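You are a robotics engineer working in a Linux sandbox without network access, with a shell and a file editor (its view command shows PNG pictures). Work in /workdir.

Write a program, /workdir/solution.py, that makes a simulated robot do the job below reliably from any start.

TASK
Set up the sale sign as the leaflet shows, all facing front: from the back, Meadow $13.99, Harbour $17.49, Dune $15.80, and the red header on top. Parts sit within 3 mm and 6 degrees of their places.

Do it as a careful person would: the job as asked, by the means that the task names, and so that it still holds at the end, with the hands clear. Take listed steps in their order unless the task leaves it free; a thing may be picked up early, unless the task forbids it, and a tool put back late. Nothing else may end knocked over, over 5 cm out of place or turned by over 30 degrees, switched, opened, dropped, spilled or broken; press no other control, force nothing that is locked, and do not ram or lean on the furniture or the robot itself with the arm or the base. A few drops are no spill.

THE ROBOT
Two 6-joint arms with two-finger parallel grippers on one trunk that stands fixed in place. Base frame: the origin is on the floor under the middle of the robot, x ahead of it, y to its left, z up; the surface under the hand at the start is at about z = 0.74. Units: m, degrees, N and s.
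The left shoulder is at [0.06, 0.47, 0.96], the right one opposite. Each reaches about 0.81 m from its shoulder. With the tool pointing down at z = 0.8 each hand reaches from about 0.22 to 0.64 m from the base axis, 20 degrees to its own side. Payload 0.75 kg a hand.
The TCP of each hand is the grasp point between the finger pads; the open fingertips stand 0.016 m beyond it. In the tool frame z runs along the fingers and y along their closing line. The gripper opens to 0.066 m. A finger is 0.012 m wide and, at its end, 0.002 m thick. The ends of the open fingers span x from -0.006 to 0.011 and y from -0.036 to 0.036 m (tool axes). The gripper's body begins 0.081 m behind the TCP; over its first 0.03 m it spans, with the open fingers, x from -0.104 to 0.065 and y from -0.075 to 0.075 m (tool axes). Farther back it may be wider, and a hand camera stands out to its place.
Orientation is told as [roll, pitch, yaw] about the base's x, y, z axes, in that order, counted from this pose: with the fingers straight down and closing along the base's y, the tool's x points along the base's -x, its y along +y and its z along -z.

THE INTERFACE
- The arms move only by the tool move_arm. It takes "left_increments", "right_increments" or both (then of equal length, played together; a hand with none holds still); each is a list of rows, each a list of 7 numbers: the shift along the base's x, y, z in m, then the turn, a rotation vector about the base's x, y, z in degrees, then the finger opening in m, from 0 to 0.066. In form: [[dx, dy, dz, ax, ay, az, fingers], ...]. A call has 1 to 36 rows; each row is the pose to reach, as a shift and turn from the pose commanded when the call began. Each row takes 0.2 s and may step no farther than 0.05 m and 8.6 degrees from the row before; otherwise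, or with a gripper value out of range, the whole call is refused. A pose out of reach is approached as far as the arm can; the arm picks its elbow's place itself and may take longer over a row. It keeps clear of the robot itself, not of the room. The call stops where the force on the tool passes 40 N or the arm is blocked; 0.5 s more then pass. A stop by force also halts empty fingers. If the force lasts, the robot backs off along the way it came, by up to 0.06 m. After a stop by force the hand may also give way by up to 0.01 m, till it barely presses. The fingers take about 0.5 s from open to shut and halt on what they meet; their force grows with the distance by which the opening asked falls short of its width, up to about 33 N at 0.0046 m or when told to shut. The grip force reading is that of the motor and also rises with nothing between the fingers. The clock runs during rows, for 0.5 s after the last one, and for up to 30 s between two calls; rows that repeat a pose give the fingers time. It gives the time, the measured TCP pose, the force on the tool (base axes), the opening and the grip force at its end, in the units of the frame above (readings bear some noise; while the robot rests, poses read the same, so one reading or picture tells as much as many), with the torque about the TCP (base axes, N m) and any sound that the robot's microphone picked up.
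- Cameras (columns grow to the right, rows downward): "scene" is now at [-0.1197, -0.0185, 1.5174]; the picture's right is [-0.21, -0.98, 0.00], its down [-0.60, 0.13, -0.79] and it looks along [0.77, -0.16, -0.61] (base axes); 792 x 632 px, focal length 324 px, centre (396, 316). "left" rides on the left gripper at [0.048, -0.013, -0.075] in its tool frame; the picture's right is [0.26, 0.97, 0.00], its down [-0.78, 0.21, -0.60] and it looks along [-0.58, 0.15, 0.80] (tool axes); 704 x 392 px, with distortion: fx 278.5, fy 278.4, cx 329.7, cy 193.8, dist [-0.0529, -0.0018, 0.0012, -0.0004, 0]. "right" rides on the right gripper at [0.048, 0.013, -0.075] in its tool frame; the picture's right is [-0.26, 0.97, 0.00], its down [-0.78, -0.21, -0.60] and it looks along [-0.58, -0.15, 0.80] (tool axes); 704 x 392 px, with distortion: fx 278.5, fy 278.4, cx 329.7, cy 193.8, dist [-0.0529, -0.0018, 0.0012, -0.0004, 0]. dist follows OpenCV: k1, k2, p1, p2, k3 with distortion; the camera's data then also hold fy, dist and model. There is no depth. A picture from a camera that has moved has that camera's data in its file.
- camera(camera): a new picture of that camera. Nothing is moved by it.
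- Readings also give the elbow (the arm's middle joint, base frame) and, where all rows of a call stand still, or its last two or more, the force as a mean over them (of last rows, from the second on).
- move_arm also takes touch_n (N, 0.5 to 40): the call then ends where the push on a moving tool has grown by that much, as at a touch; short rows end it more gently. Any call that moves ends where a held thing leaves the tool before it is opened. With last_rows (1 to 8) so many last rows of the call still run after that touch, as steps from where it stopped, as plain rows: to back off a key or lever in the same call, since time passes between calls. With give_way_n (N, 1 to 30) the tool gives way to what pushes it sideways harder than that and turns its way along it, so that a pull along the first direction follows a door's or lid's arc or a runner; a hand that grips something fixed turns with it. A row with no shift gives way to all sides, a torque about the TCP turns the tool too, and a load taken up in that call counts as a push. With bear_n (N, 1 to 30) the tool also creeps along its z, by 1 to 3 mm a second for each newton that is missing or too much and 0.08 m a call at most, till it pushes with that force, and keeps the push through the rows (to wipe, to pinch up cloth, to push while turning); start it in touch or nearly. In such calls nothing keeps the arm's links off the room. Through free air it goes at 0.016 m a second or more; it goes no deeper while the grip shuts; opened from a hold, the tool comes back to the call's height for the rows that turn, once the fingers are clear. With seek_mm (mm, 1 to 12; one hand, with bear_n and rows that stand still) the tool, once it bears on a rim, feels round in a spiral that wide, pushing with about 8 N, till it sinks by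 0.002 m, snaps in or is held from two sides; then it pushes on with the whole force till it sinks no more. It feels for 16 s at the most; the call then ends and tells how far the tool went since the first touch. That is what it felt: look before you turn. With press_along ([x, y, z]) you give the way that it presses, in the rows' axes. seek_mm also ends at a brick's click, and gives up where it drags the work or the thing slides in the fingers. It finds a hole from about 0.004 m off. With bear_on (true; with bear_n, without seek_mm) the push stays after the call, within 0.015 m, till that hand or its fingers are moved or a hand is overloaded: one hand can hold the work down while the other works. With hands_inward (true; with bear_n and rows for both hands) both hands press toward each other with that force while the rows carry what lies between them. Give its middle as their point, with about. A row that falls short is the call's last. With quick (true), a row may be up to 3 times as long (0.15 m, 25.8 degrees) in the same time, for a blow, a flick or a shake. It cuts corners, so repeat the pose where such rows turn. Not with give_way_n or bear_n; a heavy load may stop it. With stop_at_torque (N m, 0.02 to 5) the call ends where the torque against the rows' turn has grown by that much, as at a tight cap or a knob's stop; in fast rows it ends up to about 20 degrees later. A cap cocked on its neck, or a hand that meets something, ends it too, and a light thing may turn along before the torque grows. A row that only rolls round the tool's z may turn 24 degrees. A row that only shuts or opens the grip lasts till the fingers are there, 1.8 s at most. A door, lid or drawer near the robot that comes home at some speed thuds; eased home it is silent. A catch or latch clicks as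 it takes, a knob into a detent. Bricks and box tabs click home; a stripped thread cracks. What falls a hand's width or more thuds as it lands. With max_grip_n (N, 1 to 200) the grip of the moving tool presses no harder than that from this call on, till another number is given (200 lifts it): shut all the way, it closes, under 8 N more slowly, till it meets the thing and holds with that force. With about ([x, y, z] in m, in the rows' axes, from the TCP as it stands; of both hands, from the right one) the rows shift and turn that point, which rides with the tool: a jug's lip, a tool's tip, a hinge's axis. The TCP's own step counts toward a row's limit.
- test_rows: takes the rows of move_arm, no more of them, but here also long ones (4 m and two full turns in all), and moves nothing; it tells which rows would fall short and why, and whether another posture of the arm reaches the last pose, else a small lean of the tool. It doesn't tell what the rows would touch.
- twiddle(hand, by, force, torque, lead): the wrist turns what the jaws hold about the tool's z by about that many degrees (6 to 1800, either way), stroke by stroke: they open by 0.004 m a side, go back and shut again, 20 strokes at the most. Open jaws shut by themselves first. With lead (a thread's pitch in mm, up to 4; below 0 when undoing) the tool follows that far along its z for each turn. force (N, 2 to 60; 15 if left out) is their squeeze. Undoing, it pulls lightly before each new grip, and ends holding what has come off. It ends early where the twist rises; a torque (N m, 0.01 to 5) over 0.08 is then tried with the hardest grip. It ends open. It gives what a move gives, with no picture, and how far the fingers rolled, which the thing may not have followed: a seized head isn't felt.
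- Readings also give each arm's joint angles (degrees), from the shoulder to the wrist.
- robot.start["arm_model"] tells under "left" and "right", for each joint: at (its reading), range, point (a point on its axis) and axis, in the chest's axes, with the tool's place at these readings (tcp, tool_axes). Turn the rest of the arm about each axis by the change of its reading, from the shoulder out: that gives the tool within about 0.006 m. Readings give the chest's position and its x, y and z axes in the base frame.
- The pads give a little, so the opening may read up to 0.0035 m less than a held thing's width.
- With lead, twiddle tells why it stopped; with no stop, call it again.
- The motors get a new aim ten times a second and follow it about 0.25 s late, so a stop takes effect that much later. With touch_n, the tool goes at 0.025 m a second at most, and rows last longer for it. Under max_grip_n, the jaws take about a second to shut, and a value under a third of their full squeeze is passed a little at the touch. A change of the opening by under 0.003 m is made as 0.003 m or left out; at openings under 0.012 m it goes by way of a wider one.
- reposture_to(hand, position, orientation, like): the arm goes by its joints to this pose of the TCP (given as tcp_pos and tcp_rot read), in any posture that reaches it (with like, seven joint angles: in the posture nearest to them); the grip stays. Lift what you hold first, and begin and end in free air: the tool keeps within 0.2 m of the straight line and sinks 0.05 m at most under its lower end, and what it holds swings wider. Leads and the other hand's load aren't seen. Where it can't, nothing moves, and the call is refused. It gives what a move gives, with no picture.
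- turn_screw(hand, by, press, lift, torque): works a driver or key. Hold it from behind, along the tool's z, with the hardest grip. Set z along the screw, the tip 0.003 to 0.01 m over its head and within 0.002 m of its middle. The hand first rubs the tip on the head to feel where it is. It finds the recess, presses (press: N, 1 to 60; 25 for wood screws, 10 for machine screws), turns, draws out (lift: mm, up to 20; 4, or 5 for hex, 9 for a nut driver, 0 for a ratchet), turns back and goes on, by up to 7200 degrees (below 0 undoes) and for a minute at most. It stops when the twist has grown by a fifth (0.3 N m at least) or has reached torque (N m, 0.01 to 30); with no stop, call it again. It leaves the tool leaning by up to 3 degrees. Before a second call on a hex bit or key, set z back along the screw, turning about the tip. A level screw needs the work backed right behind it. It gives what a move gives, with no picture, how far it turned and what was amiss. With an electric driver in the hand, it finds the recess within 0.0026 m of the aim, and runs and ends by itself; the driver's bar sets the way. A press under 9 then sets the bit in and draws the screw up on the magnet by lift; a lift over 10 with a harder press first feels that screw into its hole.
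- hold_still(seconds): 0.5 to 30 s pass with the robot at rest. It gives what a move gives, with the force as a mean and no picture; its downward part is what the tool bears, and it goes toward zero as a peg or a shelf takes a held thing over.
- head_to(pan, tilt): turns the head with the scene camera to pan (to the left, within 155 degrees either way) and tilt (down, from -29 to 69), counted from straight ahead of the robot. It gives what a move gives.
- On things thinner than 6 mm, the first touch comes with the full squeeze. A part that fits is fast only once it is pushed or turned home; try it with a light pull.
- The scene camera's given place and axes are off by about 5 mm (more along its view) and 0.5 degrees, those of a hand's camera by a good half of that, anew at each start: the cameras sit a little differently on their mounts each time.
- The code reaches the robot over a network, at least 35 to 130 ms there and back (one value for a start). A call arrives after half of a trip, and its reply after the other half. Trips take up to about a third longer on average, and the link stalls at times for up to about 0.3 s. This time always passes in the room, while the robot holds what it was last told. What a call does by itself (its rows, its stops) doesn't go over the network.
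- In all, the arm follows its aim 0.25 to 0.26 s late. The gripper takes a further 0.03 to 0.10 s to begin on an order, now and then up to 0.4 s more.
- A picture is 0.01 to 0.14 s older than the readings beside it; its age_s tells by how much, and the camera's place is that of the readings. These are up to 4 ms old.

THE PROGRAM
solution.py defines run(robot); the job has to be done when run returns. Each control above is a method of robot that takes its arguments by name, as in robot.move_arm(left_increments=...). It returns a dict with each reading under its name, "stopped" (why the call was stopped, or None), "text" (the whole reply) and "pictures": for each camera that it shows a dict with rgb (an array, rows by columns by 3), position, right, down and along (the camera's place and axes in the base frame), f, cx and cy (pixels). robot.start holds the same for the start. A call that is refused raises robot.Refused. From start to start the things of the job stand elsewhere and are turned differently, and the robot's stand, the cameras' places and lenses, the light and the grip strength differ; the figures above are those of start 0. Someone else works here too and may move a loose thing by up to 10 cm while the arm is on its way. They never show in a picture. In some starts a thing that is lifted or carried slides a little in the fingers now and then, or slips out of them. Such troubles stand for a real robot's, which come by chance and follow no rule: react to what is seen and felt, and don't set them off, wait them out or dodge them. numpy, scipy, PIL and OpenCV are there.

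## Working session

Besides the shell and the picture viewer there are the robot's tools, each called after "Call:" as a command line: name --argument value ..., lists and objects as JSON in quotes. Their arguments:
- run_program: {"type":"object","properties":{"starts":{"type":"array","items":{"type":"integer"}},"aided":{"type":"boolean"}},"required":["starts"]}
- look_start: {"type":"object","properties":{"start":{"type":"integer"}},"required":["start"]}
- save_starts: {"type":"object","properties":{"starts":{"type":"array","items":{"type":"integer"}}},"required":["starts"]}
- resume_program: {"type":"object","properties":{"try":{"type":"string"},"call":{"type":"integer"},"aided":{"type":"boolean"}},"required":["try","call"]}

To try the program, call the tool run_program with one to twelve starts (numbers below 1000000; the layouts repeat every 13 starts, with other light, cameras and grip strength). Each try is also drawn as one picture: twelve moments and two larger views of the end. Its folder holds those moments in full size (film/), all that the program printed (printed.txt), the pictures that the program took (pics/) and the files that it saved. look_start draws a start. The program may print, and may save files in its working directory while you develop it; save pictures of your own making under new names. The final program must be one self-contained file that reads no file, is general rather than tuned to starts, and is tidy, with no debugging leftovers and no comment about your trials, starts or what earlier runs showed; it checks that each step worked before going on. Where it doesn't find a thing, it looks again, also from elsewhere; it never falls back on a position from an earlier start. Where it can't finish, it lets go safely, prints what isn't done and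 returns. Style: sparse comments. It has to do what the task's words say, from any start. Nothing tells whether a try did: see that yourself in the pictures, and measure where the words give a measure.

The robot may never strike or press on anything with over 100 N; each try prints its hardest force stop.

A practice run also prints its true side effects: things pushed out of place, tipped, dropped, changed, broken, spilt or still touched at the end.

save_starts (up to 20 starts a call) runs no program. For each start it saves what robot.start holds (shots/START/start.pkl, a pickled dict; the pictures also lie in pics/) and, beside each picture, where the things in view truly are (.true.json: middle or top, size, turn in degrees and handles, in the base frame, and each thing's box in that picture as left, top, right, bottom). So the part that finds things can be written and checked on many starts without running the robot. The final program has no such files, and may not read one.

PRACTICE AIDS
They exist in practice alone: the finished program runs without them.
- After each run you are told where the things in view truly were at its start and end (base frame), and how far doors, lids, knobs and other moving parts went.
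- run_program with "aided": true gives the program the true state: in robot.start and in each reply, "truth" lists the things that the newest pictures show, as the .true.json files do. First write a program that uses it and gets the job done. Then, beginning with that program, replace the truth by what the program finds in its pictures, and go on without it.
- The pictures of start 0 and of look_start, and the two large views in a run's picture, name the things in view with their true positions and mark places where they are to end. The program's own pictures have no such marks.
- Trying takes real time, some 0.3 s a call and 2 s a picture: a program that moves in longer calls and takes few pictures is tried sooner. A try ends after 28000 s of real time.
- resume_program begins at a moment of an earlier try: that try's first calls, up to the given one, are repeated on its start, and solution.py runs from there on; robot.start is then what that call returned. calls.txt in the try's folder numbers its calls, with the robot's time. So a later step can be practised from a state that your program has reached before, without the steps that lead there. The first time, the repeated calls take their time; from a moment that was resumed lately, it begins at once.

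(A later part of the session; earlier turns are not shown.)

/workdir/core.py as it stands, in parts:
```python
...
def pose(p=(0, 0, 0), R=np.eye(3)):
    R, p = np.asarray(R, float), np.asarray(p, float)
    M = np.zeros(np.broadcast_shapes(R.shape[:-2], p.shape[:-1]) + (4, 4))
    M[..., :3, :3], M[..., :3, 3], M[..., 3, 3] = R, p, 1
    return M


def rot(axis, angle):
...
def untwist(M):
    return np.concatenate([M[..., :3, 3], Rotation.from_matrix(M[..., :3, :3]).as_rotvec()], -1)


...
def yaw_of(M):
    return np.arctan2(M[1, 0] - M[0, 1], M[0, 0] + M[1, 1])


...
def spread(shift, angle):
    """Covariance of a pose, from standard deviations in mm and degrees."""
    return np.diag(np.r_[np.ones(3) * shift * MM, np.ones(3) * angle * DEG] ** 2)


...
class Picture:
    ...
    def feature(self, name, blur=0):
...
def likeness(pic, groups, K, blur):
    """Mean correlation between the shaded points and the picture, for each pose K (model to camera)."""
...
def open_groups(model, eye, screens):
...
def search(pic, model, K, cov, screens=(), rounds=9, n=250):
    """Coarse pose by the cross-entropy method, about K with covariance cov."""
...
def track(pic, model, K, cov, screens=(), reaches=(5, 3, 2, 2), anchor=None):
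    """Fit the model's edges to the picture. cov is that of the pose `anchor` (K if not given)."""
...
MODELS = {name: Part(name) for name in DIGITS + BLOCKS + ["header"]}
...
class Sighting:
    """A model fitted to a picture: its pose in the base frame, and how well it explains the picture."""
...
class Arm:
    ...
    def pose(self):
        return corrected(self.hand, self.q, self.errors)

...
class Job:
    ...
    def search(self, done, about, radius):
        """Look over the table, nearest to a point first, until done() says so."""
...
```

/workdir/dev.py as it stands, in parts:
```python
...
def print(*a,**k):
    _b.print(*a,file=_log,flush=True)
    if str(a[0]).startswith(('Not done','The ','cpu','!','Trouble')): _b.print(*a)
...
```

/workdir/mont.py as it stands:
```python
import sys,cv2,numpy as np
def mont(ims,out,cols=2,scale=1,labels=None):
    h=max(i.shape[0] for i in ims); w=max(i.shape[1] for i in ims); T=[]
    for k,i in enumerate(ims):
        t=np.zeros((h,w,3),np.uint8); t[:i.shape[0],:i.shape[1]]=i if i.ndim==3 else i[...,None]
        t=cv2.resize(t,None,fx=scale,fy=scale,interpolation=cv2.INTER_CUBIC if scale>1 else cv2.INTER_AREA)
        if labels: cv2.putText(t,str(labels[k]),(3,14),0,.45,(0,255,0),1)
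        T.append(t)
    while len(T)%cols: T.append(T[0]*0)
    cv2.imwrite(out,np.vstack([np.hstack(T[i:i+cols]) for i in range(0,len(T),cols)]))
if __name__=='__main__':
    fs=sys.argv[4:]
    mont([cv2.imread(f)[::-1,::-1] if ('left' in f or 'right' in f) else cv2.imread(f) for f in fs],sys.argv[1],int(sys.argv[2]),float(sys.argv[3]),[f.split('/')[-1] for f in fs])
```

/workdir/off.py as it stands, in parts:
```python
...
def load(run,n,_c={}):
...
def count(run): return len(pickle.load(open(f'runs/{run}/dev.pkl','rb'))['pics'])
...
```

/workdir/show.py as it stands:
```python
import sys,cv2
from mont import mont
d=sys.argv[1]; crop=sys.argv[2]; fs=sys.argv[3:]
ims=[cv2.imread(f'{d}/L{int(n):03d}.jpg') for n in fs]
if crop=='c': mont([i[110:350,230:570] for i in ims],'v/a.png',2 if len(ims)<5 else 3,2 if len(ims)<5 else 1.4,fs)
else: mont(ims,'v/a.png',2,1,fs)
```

View /workdir/v/a.png

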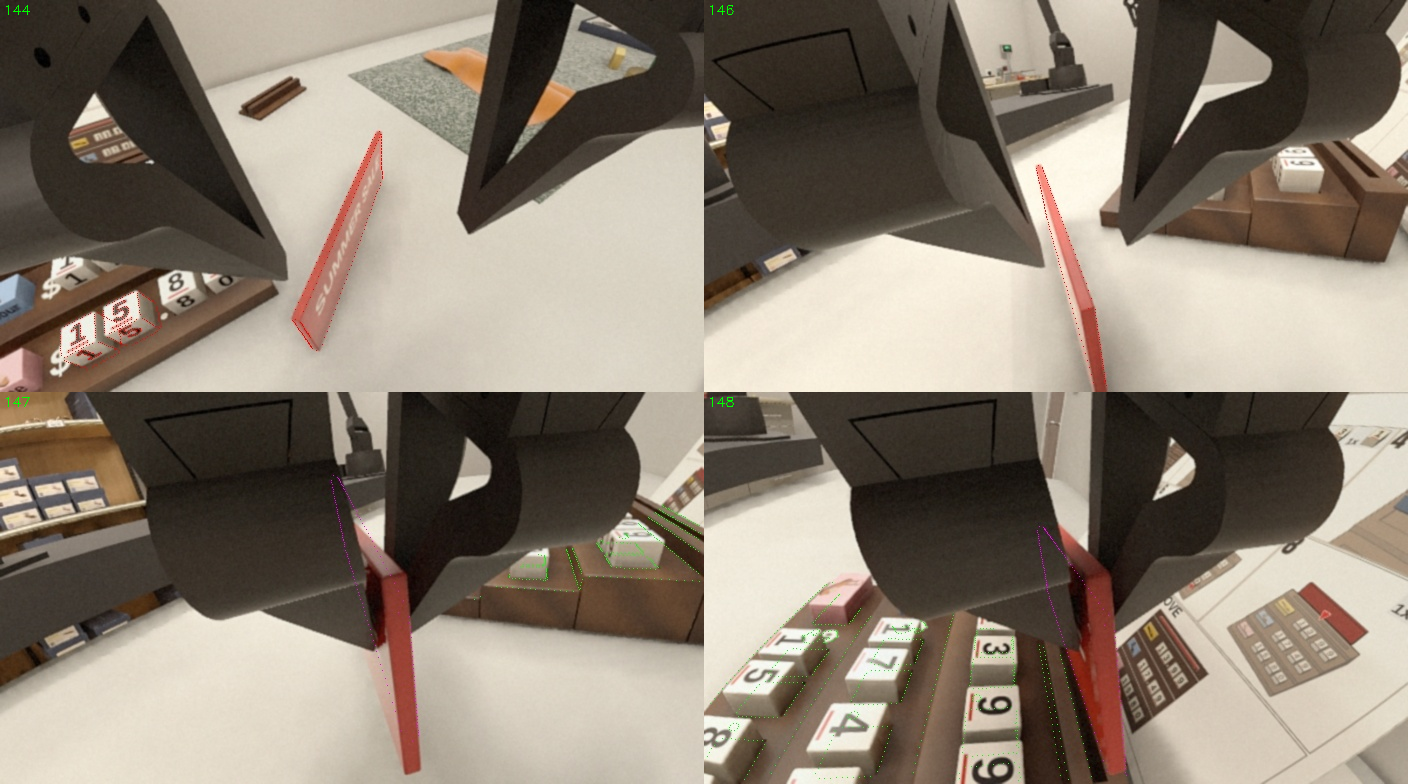

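```bash
cd /workdir; python3 show.py runs/024_start41 f 18 19 20 23; sed -n '1,/^def search/p' src/b_vision.py | head -175
```

```text
# ---------------------------------------------------------------- pictures

# One finger in the tool frame, y counted from half the opening: its blade and its root.
BLADE = np.array([[x, y, z] for z, xs, ys in ((15.5, (0, 10), (0, 2.2)), (-42, (-21, 22), (6, 26)))
                  for x in xs for y in ys]) * MM
ROOT = np.array([[x, y, z] for y in (6, 27) for x, z in
                 ((22, -42), (-21, -42), (-26, -62), (29, -48), (31, -56), (27, -64), (15, -70))]) * MM


def fingers(points, gap):
    return [points * [1, s, 1] + [0, s * gap / 2, 0] for s in (1, -1)]


def sample(image, uv):
    flat = np.asarray(uv, np.float32).reshape(-1, 2)
    padded = np.resize(flat, (-(-max(len(flat), 1) // 512), 512, 2))
    values = cv2.remap(image, padded, None, cv2.INTER_LINEAR, borderMode=cv2.BORDER_REPLICATE)
    return values.reshape((-1,) + image.shape[2:])[:len(flat)].reshape(np.shape(uv)[:-1] + image.shape[2:])


class Picture:
    def __init__(self, data):
        self.f = np.array([data["f"], data.get("fy", data["f"])])
        self.centre = np.array([data["cx"], data["cy"]])
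        self.dist = np.array(data.get("dist", np.zeros(5)), float)
        axes = np.array([data["right"], data["down"], data["along"]]).T
        self.told = self.cam = pose(data["position"], Rotation.from_matrix(axes).as_matrix())
        self.rgb = cv2.GaussianBlur(np.asarray(data["rgb"], np.float32), (0, 0), 0.6)
        self.grey = self.rgb.mean(2)
        self.free = np.zeros(self.grey.shape, np.float32)
        self.free[3:-3, 3:-3] = 1
        self.maps = {}

    def project(self, P):
        z = np.maximum(P[..., 2], 1e-3)
        x, y = P[..., 0] / z, P[..., 1] / z
        k1, k2, p1, p2, _ = self.dist
        r = np.minimum(x * x + y * y, 3.5)
        k = 1 + r * (k1 + k2 * r)
        uv = np.stack([x * k + 2 * p1 * x * y + p2 * (r + 2 * x * x),
                       y * k + 2 * p2 * x * y + p1 * (r + 2 * y * y)], -1)
        return np.clip(uv * self.f + self.centre, -3000, 3000)

    def pixels(self, P):
        return self.project(apply(inv(self.cam), P))

    def on_level(self, uv, z):
        matrix = np.array([[self.f[0], 0, self.centre[0]], [0, self.f[1], self.centre[1]], [0, 0, 1]])
        xy = cv2.undistortPoints(np.asarray(uv, float).reshape(-1, 1, 2), matrix, self.dist)[:, 0]
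        rays = np.c_[xy, np.ones(len(xy))] @ self.cam[:3, :3].T
        return self.cam[:3, 3] + rays * ((z - self.cam[2, 3]) / np.minimum(rays[:, 2:], -1e-3))

    def hide(self, hull, margin=4):
        """Leave out the pixels of a convex body, given by its corners in the camera's frame."""
        P = (hull[:, None, None] + (hull[None] - hull[:, None])[:, :, None] * np.linspace(0, 1, 7)[:, None]).reshape(-1, 3)
        P = P[(P[:, 2] > 0.004) & (np.hypot(P[:, 0], P[:, 1]) < 2 * P[:, 2])]
        if len(P):
            outline = cv2.convexHull(self.project(P).round().astype(np.int32))
            cv2.fillConvexPoly(self.free, outline, 0)
            cv2.polylines(self.free, [outline], True, 0, 2 * margin)

    def inner(self):
        if "inner" not in self.maps:
            self.maps["inner"] = cv2.erode(self.free, np.ones((41, 41)), borderValue=0)
        return self.maps["inner"]

    def feature(self, name, blur=0):
        if (name, blur) not in self.maps:
            if blur:
                weight = cv2.GaussianBlur(self.free, (0, 0), blur) + 1e-6
                self.maps[name, blur] = cv2.GaussianBlur(self.feature(name) * self.free, (0, 0), blur) / weight
            elif name == "light":
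                self.maps[name, blur] = np.log(self.grey + 8)
            else:
                self.maps[name, blur] = self.colour(name)
        return self.maps[name, blur]

    def colour(self, name):
        """How much each pixel has of a part's colour, from 0 to 1."""
        if "chroma" not in self.maps:
            logs = np.log(cv2.GaussianBlur(self.rgb, (0, 0), 0.8) + 12)
            chroma = np.dstack([logs[..., 0] - logs[..., 1], logs[..., 1] - logs[..., 2]])
            plain = (self.free > 0) & (self.grey > 0.6 * np.percentile(self.grey, 92)) & (norm(chroma, axis=2) < 0.25)
            self.maps["chroma"] = chroma - (np.median(chroma[plain], 0) if plain.any() else 0)
            self.maps["white"] = np.median(self.grey[plain]) if plain.any() else self.grey.max()
        chroma = self.maps["chroma"]
        hue, width, strength, dimmest = COLOURS[name]
        off = (np.arctan2(chroma[..., 1], chroma[..., 0]) / DEG - hue + 180) % 360 - 180
        return (np.clip(2 - 2 * np.abs(off) / width, 0, 1) * np.clip(2 * norm(chroma, axis=2) / strength - 0.7, 0, 1)
                * np.clip(5 * (self.grey / self.maps["white"] / dimmest - 0.8), 0, 1)).astype(np.float32)


# Hue and its half width in degrees, strength, and least brightness against the table.
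COLOURS = {"meadow": (82, 25, 0.5, 0.3), "harbour": (-135, 50, 0.2, 0.25),
           "dune": (-8, 35, 0.2, 0.45), "header": (2, 28, 0.5, 0.12)}


class Model:
    """What a thing looks like, in its own frame: oriented edge points and groups of shaded points."""
    least_facing, play = 0.15, 0

    def __init__(self):
        self.edge = np.zeros((0, 3))
        self.along = np.zeros((0, 3))
        self.sides = np.zeros((0, 2, 3))
        self.sign = np.zeros(0)
        self.shades = []

    def add_line(self, a, b, sides, step, sign=0):
        """sign: +1 if the picture is darker to the left of a -> b, as seen from outside."""
        a, b = np.array(a, float), np.array(b, float)
        n = max(1, int(norm(b - a) / step))
        end = 0.5 if sign else 1.0
        self.edge = np.r_[self.edge, a + (b - a) * ((np.arange(n) + end) / (n - 1 + 2 * end))[:, None]]
        self.along = np.r_[self.along, np.tile(unit(b - a), (n, 1))]
        self.sides = np.r_[self.sides, np.tile(np.array(sides, float), (n, 1, 1))]
        self.sign = np.r_[self.sign, np.full(n, sign)]

    def add_outline(self, corners, normal, step, sign=0):
        for a, b in zip(corners, np.roll(corners, -1, 0)):
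            if norm(b - a) > 0.6 * step or not sign:
                self.add_line(a, b, (normal, normal), step, sign)

    def add_shade(self, feature, points, values, normal=None):
        self.shades.append((feature, np.array(points, float), np.array(values, float), normal))

    def hidden(self, points, eye):
        return np.zeros(len(points), bool)

    def edges_from(self, eye):
        """The edge points, and which of them face the eye."""
        return self.edge, np.einsum("nkj,nj->nk", self.sides, unit(eye - self.edge)).max(1) > 0.12

    def shades_from(self, eye):
        return [(feature, P, values) for feature, P, values, normal in self.shades
                if normal is None or unit(eye - P.mean(0)) @ normal > self.least_facing]


def behind_box(points, eye, box, half):
    """Which points a box (its pose, half sizes) hides from the eye."""
    P, e = apply(inv(box), points), apply(inv(box), eye)
    d = e - P
    d[np.abs(d) < 1e-9] = 1e-9
    a, b = (-half - P) / d, (half - P) / d
    near, far = np.minimum(a, b).max(1), np.maximum(a, b).min(1)
    return (near < far) & (far > 0) & (near < 1)


def unseen(model, points, eye, screens):
    out = model.hidden(points, eye)
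    for box, half in screens:
        out = out | behind_box(points, eye, box, half)
    return out


def likeness(pic, groups, K, blur):
    """Mean correlation between the shaded points and the picture, for each pose K (model to camera)."""
    total, count = 0, 0
    for feature, P, values in groups:
        uv = pic.project(apply(K, P))
        w = sample(pic.free, uv)
        seen = sample(pic.feature(feature, blur), uv)
        n = w.sum(-1, keepdims=True) + 1e-6
        a = values - (w * values).sum(-1, keepdims=True) / n
        b = seen - (w * seen).sum(-1, keepdims=True) / n
        r = (w * a * b).sum(-1) / np.sqrt(((w * a * a).sum(-1) + 0.1) * ((w * b * b).sum(-1) + 1e-3 * n[..., 0]))
        total, count = total + r * np.minimum(n[..., 0] / 40, 1), count + 1
    return total / max(count, 1)


def open_groups(model, eye, screens):
    groups = []
    for feature, P, values in model.shades_from(eye):
```

View /workdir/v/a.png

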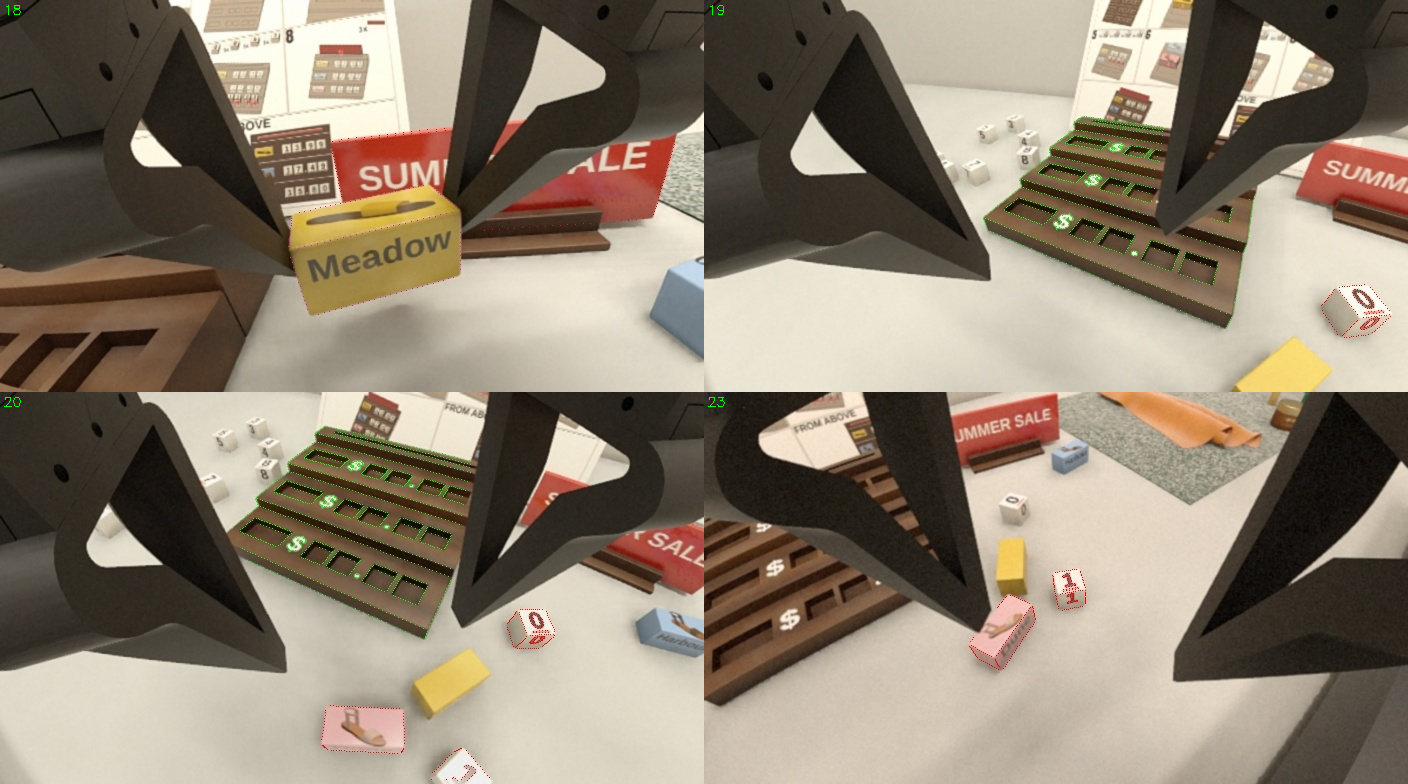

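```bash
cd /workdir; cat > t_h3.py <<'E'
from off import *
m=MODELS['header']
def hp(r): return [M for n,M in r['things'] if n=='header'][0]
ims=[]
for run,n,ref in (('024_start50',145,144),('024_start50',146,144),('024_start40',159,158),('024_start40',160,158),('019_start30',136,135),('019_start30',137,135),('019_start33',141,140),('024_start42',0,0)):
    if not n: n=[k for k in range(count(run)) if load.__defaults__[0].setdefault('x',0)==0 and (pickle.load(open(f'runs/{run}/dev.pkl','rb'))['pics'][k]['held'] or [0])[0]=='header'][0]-1 if 0 else None
    if n is None: continue
    pic=load(run,n); P=load.__defaults__[0][run]['pics']; M0=hp(P[ref]); Mw=hp(P[n])
    M0=pose((*M0[:2,3],.775 if '024' in run else .781),rot(2,yaw_of(M0)))
    out=''
    for M,reach in ((M0,(10,7,5,3,2,2)),(Mw,(2,2))):
        s=Sighting(pic,m,track(pic,m,inv(pic.cam)@M,spread(np.array([3,3,2]),np.array([.8,.8,1.2])),(),reach)); g=open_groups(m,inv(s.fit.K)[:3,3],())
        out+=' | %.2f %.2f n%d %s %s'%(s.likeness,s.fit.support,s.fit.count,np.array([likeness(pic,[x],s.fit.K,0) for x in g]),(untwist(inv(M0)@s.pose)*U).round(1))
    print(run,n,out)
    ims.append(np.hstack([pic.raw[::-1,::-1,::-1][120:,290:450],cv2.cvtColor((pic.feature('header')*255).astype('u1')[::-1,::-1][120:,290:450],cv2.COLOR_GRAY2BGR)]))
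mont(ims[:6],'v/a.png',3,1.3)
E
python3 t_h3.py
```

```text
024_start50 145  | 0.72 0.89 n148 [0.72] [ 0.1 -0.3 -0.2 -0.2  0.3  0.2] | 0.82 0.83 n149 [0.82] [ 2.6 17.  -9.3  3.  -0.9  0.5]
024_start50 146  | 0.87 0.54 n141 [0.87] [ 1.4  2.7 -2.3  0.2 -1.1 -0.1] | 0.84 0.71 n148 [0.84] [ 1.6 14.1 -7.7  3.  -0.2  0.6]
024_start40 159  | 0.71 0.89 n149 [0.71] [ 1.6 -0.5 -0.1  0.   0.1 -0.1] | 0.81 0.78 n149 [0.81] [  4.5  19.6 -10.7   3.1  -1.1   0.4]
024_start40 160  | 0.94 0.67 n144 [0.94] [ 3.7  3.6  0.1 -0.8 -3.4 -0.2] | 0.95 0.80 n149 [0.95] [  5.3  24.  -10.7   2.4  -3.5   0.3]
019_start30 136  | 0.89 0.72 n148 [0.89] [ 1.2  3.1 -3.4  0.4 -0.7  0. ] | 0.88 0.83 n149 [0.88] [ 1.9 12.8 -9.4  2.2 -0.4  0.3]
019_start30 137  | 0.88 0.77 n148 [0.88] [ 1.5  4.  -3.9  0.4 -0.8  0. ] | 0.87 0.87 n149 [0.87] [ 2.2 13.3 -9.7  2.2 -0.5  0.4]
019_start33 141  | 0.88 0.97 n162 [0.88] [-1.1 -5.1  6.  -1.   0.3 -0.6] | 0.88 0.96 n162 [0.88] [-1.4 -5.7  6.4 -1.   0.2 -0.7]
```

View /workdir/v/a.png

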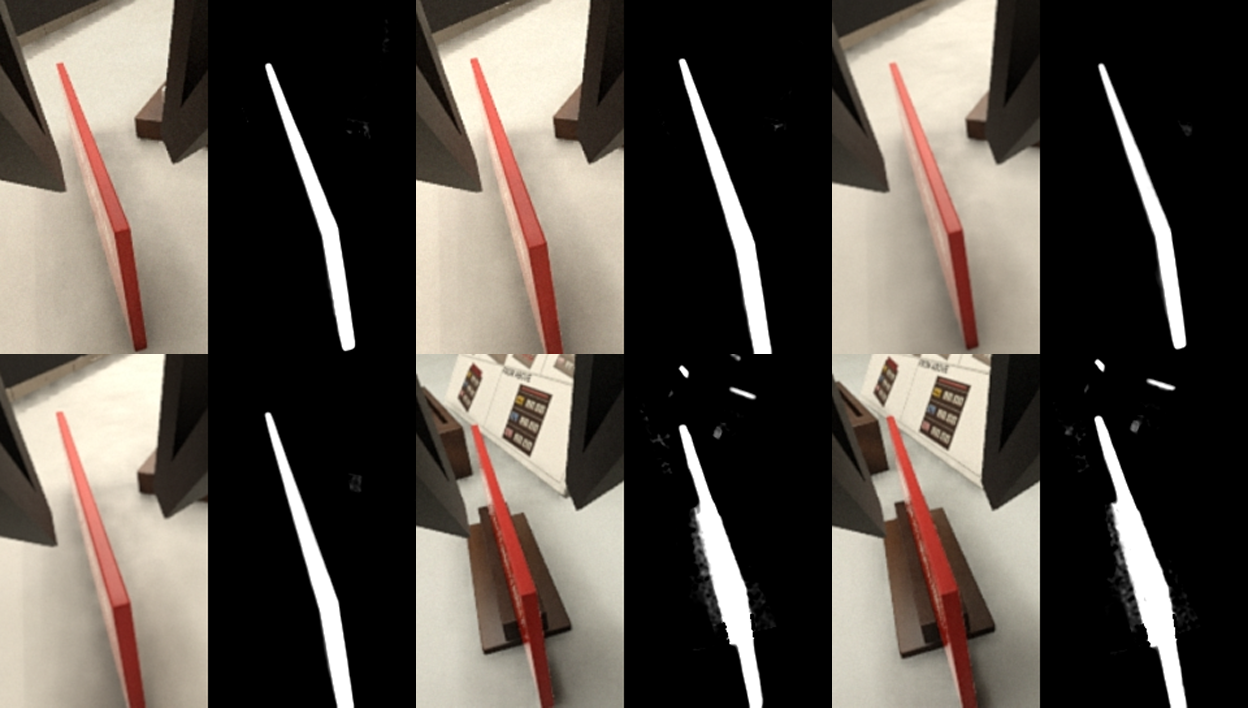

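```bash
cd /workdir; cat > t_g.py <<'E'
import re,glob,numpy as np
R={}
for f in glob.glob('runs/019_*/log.txt')+glob.glob('runs/024_*/log.txt'):
    for l in open(f):
        m=re.search(r' H(\w+) (\S+)/(\S+) G\[(.*?)\] y(\S+) r(\S+) t(\S+)',l)
        if m and float(m[2])>.5:
            G=[float(x) for x in m[4].split()]; y=float(m[5]); k='cube' if m[1].isdigit() else 'hea' if m[1]=='hea' else 'block'
            lat=G[0] if 45<abs(y)<135 else G[1]; R.setdefault(k,[]).append((abs(lat),abs((y+45)%90-45),abs(float(m[6])),float(m[2]),float(m[3]),f[5:16],l.split()[0]))
np.set_printoptions(precision=2,suppress=True)
for k,r in R.items():
    a=np.array([x[:5] for x in r]); print(k,len(a),'p50',np.percentile(a,50,0),'p99',np.percentile(a[:,:3],99,0),'p1',np.percentile(a[:,3:],1,0))
    print('   ',[x for x in r if x[0]>1.5 or max(x[1:3])>4][:7])
E
python3 t_g.py
```

```text
block 270 p50 [0.1  0.3  0.35 0.79 0.94] p99 [3.3  2.13 1.93] p1 [0.57 0.77]
    [(2.8, 0.7000000000000028, 0.5, 0.86, 0.92, '024_start42', 'L18'), (2.8, 0.8999999999999986, 0.5, 0.8, 0.91, '024_start42', 'L19'), (2.8, 1.0, 0.6, 0.75, 0.93, '024_start42', 'L20'), (2.8, 1.0, 0.4, 0.74, 0.96, '024_start42', 'L21'), (2.7, 0.20000000000000284, 0.8, 0.91, 0.92, '024_start42', 'L60'), (2.8, 0.10000000000000142, 0.9, 0.91, 0.9, '024_start42', 'L61'), (2.9, 0.20000000000000284, 0.2, 0.87, 0.87, '024_start42', 'L64')]
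cube 1378 p50 [0.1  0.3  0.6  0.93 0.9 ] p99 [3.3  1.92 1.8 ] p1 [0.77 0.75]
    [(0.2, 4.200000000000003, 1.1, 0.91, 0.99, '019_start12', 'L86'), (0.2, 4.299999999999997, 1.4, 0.91, 0.94, '019_start12', 'L87'), (2.9, 0.5, 1.2, 0.92, 0.86, '024_start42', 'L24'), (2.8, 0.3999999999999986, 0.5, 0.91, 0.83, '024_start42', 'L25'), (2.9, 0.10000000000000142, 0.4, 0.9, 0.79, '024_start42', 'L26'), (2.6, 1.1000000000000014, 1.1, 0.91, 0.91, '024_start42', 'L27'), (2.9, 1.0, 0.6, 0.9, 0.82, '024_start42', 'L34')]
hea 150 p50 [0.3  0.2  0.4  0.96 0.93] p99 [3.05 1.5  2.4 ] p1 [0.75 0.76]
    [(1.9, 1.5999999999999943, 2.5, 0.86, 0.87, '019_start15', 'L125'), (1.9, 1.2000000000000028, 2.4, 0.75, 0.87, '019_start15', 'L126'), (1.7, 0.20000000000000284, 2.4, 0.81, 0.84, '019_start15', 'L127'), (2.1, 0.0, 1.8, 0.96, 0.86, '019_start15', 'L128'), (1.9, 0.20000000000000284, 1.7, 0.78, 0.79, '019_start15', 'L129'), (2.0, 0.0, 1.9, 0.83, 0.81, '019_start15', 'L130'), (1.9, 0.09999999999999432, 1.9, 0.94, 0.83, '019_start15', 'L131')]
```

```bash
cd /workdir; wc -l src/*.py; cat build.sh; ls; ls runs | tail -15
```

```text
   83 src/a_base.py
  371 src/b_vision.py
   71 src/c_kin.py
   66 src/d_prints.py
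  182 src/e_parts.py
  160 src/f_arm.py
  317 src/g_world.py
  311 src/h_plan.py
  373 src/i_job.py
 1934 total
#!/bin/bash
cd /workdir; cat src/[a-y]_*.py > core.py
if [ -n "$1" ]; then cat core.py "$@" > solution.py; python3 -m py_compile solution.py; fi
__pycache__
boot.pkl
boot.py
boot2.pkl
boot2.py
boot3.py
build.sh
core.py
dev.py
dollar.py
e1.py
e2.py
e3.py
e4.py
e5.py
e6.py
ed.py
exp_lib.py
fing.pkl
fing.py
fing2.py
frD.pkl
full.py
geo.py
hf.pkl
ik.py
kin.py
lib0.py
log_a.pkl
log_b.pkl
log_c.pkl
mont.py
obs.pkl
off.py
p1.txt
p2.txt
pics
runs
shots
show.py
sign0.pkl
sign1.pkl
sign2.pkl
signfit.py
signfit2.py
signfit3.py
sm.py
solution.py
src
src_v1
src_v2
src_v3
st_head.py
start0
t_b.py
t_bal.py
t_body.py
t_cal.py
t_det.py
t_err.py
t_face.py
t_fit.py
t_fr.py
t_fr2.py
t_fr3.py
t_fs.py
t_g.py
t_h2.py
t_h3.py
t_head.py
t_hp.py
t_hs.py
t_hz.py
t_leaf.py
t_mv.py
t_mv2.py
t_plan.py
t_r2.py
t_r3.py
t_r4.py
t_reach.py
t_s2.py
t_scale.py
t_scene.py
t_sign.py
t_stand2.py
t_x.py
t_y.py
true.pkl
v
vis0.py
021_start24
022_start24
023_start24
024_start40
024_start41
024_start42
024_start43
024_start44
024_start45
024_start46
024_start47
024_start48
024_start49
024_start50
024_start51
```

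```bash
cd /workdir; cat src/e_parts.py
```

```text
DIGITS = [name for name in PRINTS if name.isdigit()]
BLOCKS = ["meadow", "harbour", "dune"]
PART_HEIGHT = 28 * MM
HOLDER_FLOOR = 6 * MM
BEVEL = 1.1 * MM
UNDERLINE = rectangle(-9.8 * MM, 0, 0, 0.75 * MM, 7.95 * MM)


def bitmap(name):
    return np.array([[int(c) / 9 for c in row] for row in PRINTS[name].split()], np.float32)


def top_print(digit, P):
    """The darkness of a cube's top at these points."""
    uv = np.stack([7 - P[..., 1] / MM, 10 - P[..., 0] / MM], -1)
    line = np.clip((UNDERLINE[2, :2] - UNDERLINE.mean(0)[:2] - np.abs(P[..., :2] - UNDERLINE.mean(0)[:2])) / MM + 0.5, 0, 1)
    return sample(np.pad(bitmap(digit), 1), uv) + 0.8 * line.prod(-1)


class Part(Model):
    """A printed box, with the origin in its middle, x to its back and z to its top."""
    coarsest = 4

    def __init__(self, name):
        super().__init__()
        self.name = name
        self.half = np.array([13, 13, 14] if name in DIGITS else [13, 28, 14] if name in BLOCKS else [3, 100, 35]) * MM
        self.least_likeness, self.least_support = (0.6, 0.66) if name in DIGITS else (0.5, 0.66) if name in BLOCKS else (0.65, 0.6)
        axes, r = np.eye(3), self.half - BEVEL
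        for k, a, b in itertools.product(range(3), (1, -1), (1, -1)):
            u, v = a * axes[k - 1], b * axes[k - 2]
            self.add_line((u + v - axes[k]) * r, (u + v + axes[k]) * r, (u, v), max(2 * MM, r[k] / 20))
        self.rim = len(self.edge)
        if name in DIGITS:
            self.print_digit()
        elif name in BLOCKS:
            top, front = bitmap(name + " top").ravel(), bitmap(name + " front").ravel()
            across = np.arange(25, -26, -2)
            self.add_shade("light", grid(np.arange(11, -12, -2), across, [14]) * MM, -top, UP)
            self.add_shade("light", grid(np.arange(11, -2, -2), across, [-13])[:, ::-1] * MM, -front, FRONT)
        else:
            self.coarsest, self.least_facing = 8, 0.3
            P = grid(np.arange(21.25, -4, -2.5), np.arange(92.5, -93, -2.5), [-3])[:, ::-1] * MM
            self.add_shade("light", P, np.pad(bitmap(name), 2).ravel(), FRONT)

    def print_digit(self):
        def on_front(P):
            return np.c_[np.full(len(P), -self.half[0]), 0.94 * P[:, 1], 0.94 * P[:, 0] + 3.4 * MM]

        fine = cv2.resize(np.pad(bitmap(self.name), 2), None, fx=10, fy=10, interpolation=cv2.INTER_CUBIC)
        for contour in cv2.findContours((fine > 0.48).astype(np.uint8), cv2.RETR_LIST, cv2.CHAIN_APPROX_NONE)[0]:
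            column, row = (contour[:, 0].T - 4.5) / 10
            P = np.c_[11 - row, 8 - column, np.full(len(row), 14)] * MM
            for a, b in zip(P[:-8:14], P[8::14]):
                self.add_line(a, b, (UP, UP), 1, 1)
                self.add_line(*on_front(np.array([a, b])), (FRONT, FRONT), 1, 1)
        self.add_outline(UNDERLINE + self.half[2] * UP, UP, 2.6 * MM, 1)
        P = grid(np.arange(-11.3, 12, 1.5), np.arange(-10.5, 11, 1.5), [14]) * MM
        self.add_shade("light", P, -top_print(self.name, P), UP)
        P = P[P[:, 0] > -8.5 * MM]
        self.add_shade("light", on_front(P), -top_print(self.name, P), FRONT)

    def rounded_edges(self, eye):
        """The way from each rounded edge's axis to where it is seen, and how squarely its two faces meet the eye."""
        ray, sides = unit(eye - self.edge[:self.rim]), self.sides[:self.rim]
        facing = np.sort(np.einsum("nkj,nj->nk", sides, ray), 1)
        ridge, out = unit(sides.sum(1)), unit(np.cross(self.along[:self.rim], ray))
        return np.where(facing[:, :1] < 0, out * np.sign((out * ridge).sum(1))[:, None], ridge), facing

    def edges_from(self, eye):
        P, keep = super().edges_from(eye)
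        out, facing = self.rounded_edges(eye)
        keep[:self.rim] = (facing[:, 0] * facing[:, 1] < 0) | (facing[:, 0] > 0.2)
        return np.r_[P[:self.rim] + BEVEL * out, P[self.rim:]], keep

    def shades_from(self, eye):
        groups = super().shades_from(eye)
        if self.name not in DIGITS:
            out, facing = self.rounded_edges(eye)
            outline = facing[:, 0] * facing[:, 1] < 0
            P, out = self.edge[:self.rim][outline], out[outline]
            out = out * np.clip(norm(eye - P, axis=1, keepdims=True) / 130, 0.6 * MM, 3 * MM)
            inside = np.repeat([1., 1, 0, 0], len(P))
            groups.insert(0, (self.name, np.concatenate([P + BEVEL * unit(out) + d * out for d in (-2.6, -1, 1, 2.6)]), inside))
        return groups

    def corners(self):
        return grid(*np.c_[-self.half, self.half])


class Assembly(Stand):
    """The stand with the parts that sit in it, which are its clearest marks."""

    def __init__(self, seats):
        super().__init__()
        self.play = 0.03 * MM * len(seats)
        self.members = [(MODELS[seat.name], seat.pose[:3, 3]) for seat in seats]
        self.along = np.concatenate([self.along] + [model.along for model, _ in self.members])
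        self.sign = np.concatenate([self.sign] + [model.sign for model, _ in self.members])

    def edges_from(self, eye):
        edges = [super().edges_from(eye)]
        for model, p in self.members:
            P, keep = model.edges_from(eye - p)
            edges.append((P + p, keep & (P[:, 2] > -4 * MM)))
        return map(np.concatenate, zip(*edges))


MODELS = {name: Part(name) for name in DIGITS + BLOCKS + ["header"]}
STAND = Stand()
DISC = np.array([p for p in grid(range(-12, 13), range(-12, 13)) if norm(p) < 12.4])
DIGIT_TURNS = np.arange(36) * 10 * DEG


def standardised(rows):
    return unit(rows - rows.mean(-1, keepdims=True))


DIGIT_VIEWS = standardised(np.array([[top_print(digit, DISC @ rot(2, a)[:2, :2] * MM) for a in DIGIT_TURNS] for digit in DIGITS]))


def level_view(pic, height, step=MM, radius=0.33):
    """The picture as seen from above on the surface height(P): points, pixels, and where it is seen well."""
    ticks = np.arange(-radius, radius, step)
    eye = pic.cam[:3, 3]
    P = np.dstack([*np.meshgrid(eye[0] + ticks, eye[1] + ticks, indexing="ij"), np.zeros((len(ticks),) * 2)])
    P[..., 2] = height(P)
    local = apply(inv(pic.cam), P)
    uv = pic.project(local)
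    distance = norm(local, axis=2)
    good = (sample(pic.free, uv) > 0.99) & (local[..., 2] > 0.45 * distance) & (distance < radius) & (eye[2] - P[..., 2] > 0.33 * distance)
    return P, uv, good


def digit_guesses(pic, ground):
    """Rough poses of the upright cubes in a picture, each with its likeliest digits."""
    P, uv, good = level_view(pic, lambda P: ground(P) + PART_HEIGHT)
    grey = sample(pic.grey, uv)
    white = cv2.morphologyEx(grey, cv2.MORPH_CLOSE, np.ones((7, 7)))
    dark = (1 - grey / (white + 1)) * good
    ink = cv2.GaussianBlur(dark * (white > 0.45 * np.percentile(pic.grey, 90)), (0, 0), 4.5)
    peaks = (ink == cv2.dilate(ink, np.ones((13, 13)))) & (ink > 0.08) & (cv2.blur(1. * good, (25, 25)) > 0.85)
    peaks[:20] = peaks[-20:] = peaks[:, :20] = peaks[:, -20:] = False
    shifts, guesses = grid(range(-5, 6), range(-5, 6)).astype(int), []
    for peak in np.argwhere(peaks):
        at = (peak + shifts[:, None] + DISC).astype(int)
        scores = DIGIT_VIEWS @ standardised(dark[at[..., 0], at[..., 1]]).T
        best = np.unravel_index(scores.argmax(), scores.shape)
        if scores[best] > 0.6:
            order = np.argsort(-scores.max((1, 2)))[:3]
            guess = []
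            for i in order[scores.max((1, 2))[order] > scores[best] - 0.1]:
                a, s = np.unravel_index(scores[i].argmax(), scores[i].shape)
                guess.append((DIGITS[i], pose(P[tuple(peak + shifts[s])] - PART_HEIGHT / 2 * UP, rot(2, DIGIT_TURNS[a]))))
            guesses.append(guess)
    return guesses


def colour_guesses(pic, name, ground):
    """Rough places of the patches that have a part's colour and about its size."""
    half = MODELS[name].half
    count, _, stats, centres = cv2.connectedComponentsWithStats((pic.feature(name, 1) * pic.free > 0.4).astype(np.uint8))
    places = []
    for area, centre in sorted(zip(stats[1:, 4], map(tuple, centres[1:])), reverse=True)[:4]:
        p = pic.on_level([centre], TABLE_Z + half[2])[0]
        p = pic.on_level([centre], ground(p) + half[2] + (HOLDER_FLOOR if name == "header" else 0))[0]
        size = area * (norm(p - pic.cam[:3, 3]) / pic.f[0]) ** 2 / (4 * half[1] * half[2])
        if 0.15 < size < 3:
            places.append(p)
    return places


class Sighting:
    """A model fitted to a picture: its pose in the base frame, and how well it explains the picture."""

    def __init__(self, pic, model, fit, screens=()):
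        self.model, self.fit, self.pose = model, fit, pic.cam @ fit.K
        groups = open_groups(model, inv(fit.K)[:3, 3], screens)
        self.likeness = likeness(pic, groups, fit.K, 0) if groups else 0
        self.score = self.likeness + 0.5 * fit.support
        margin = min(self.likeness - model.least_likeness, fit.support - model.least_support)
        self.good, self.clear = margin > 0, margin > 0.1
```

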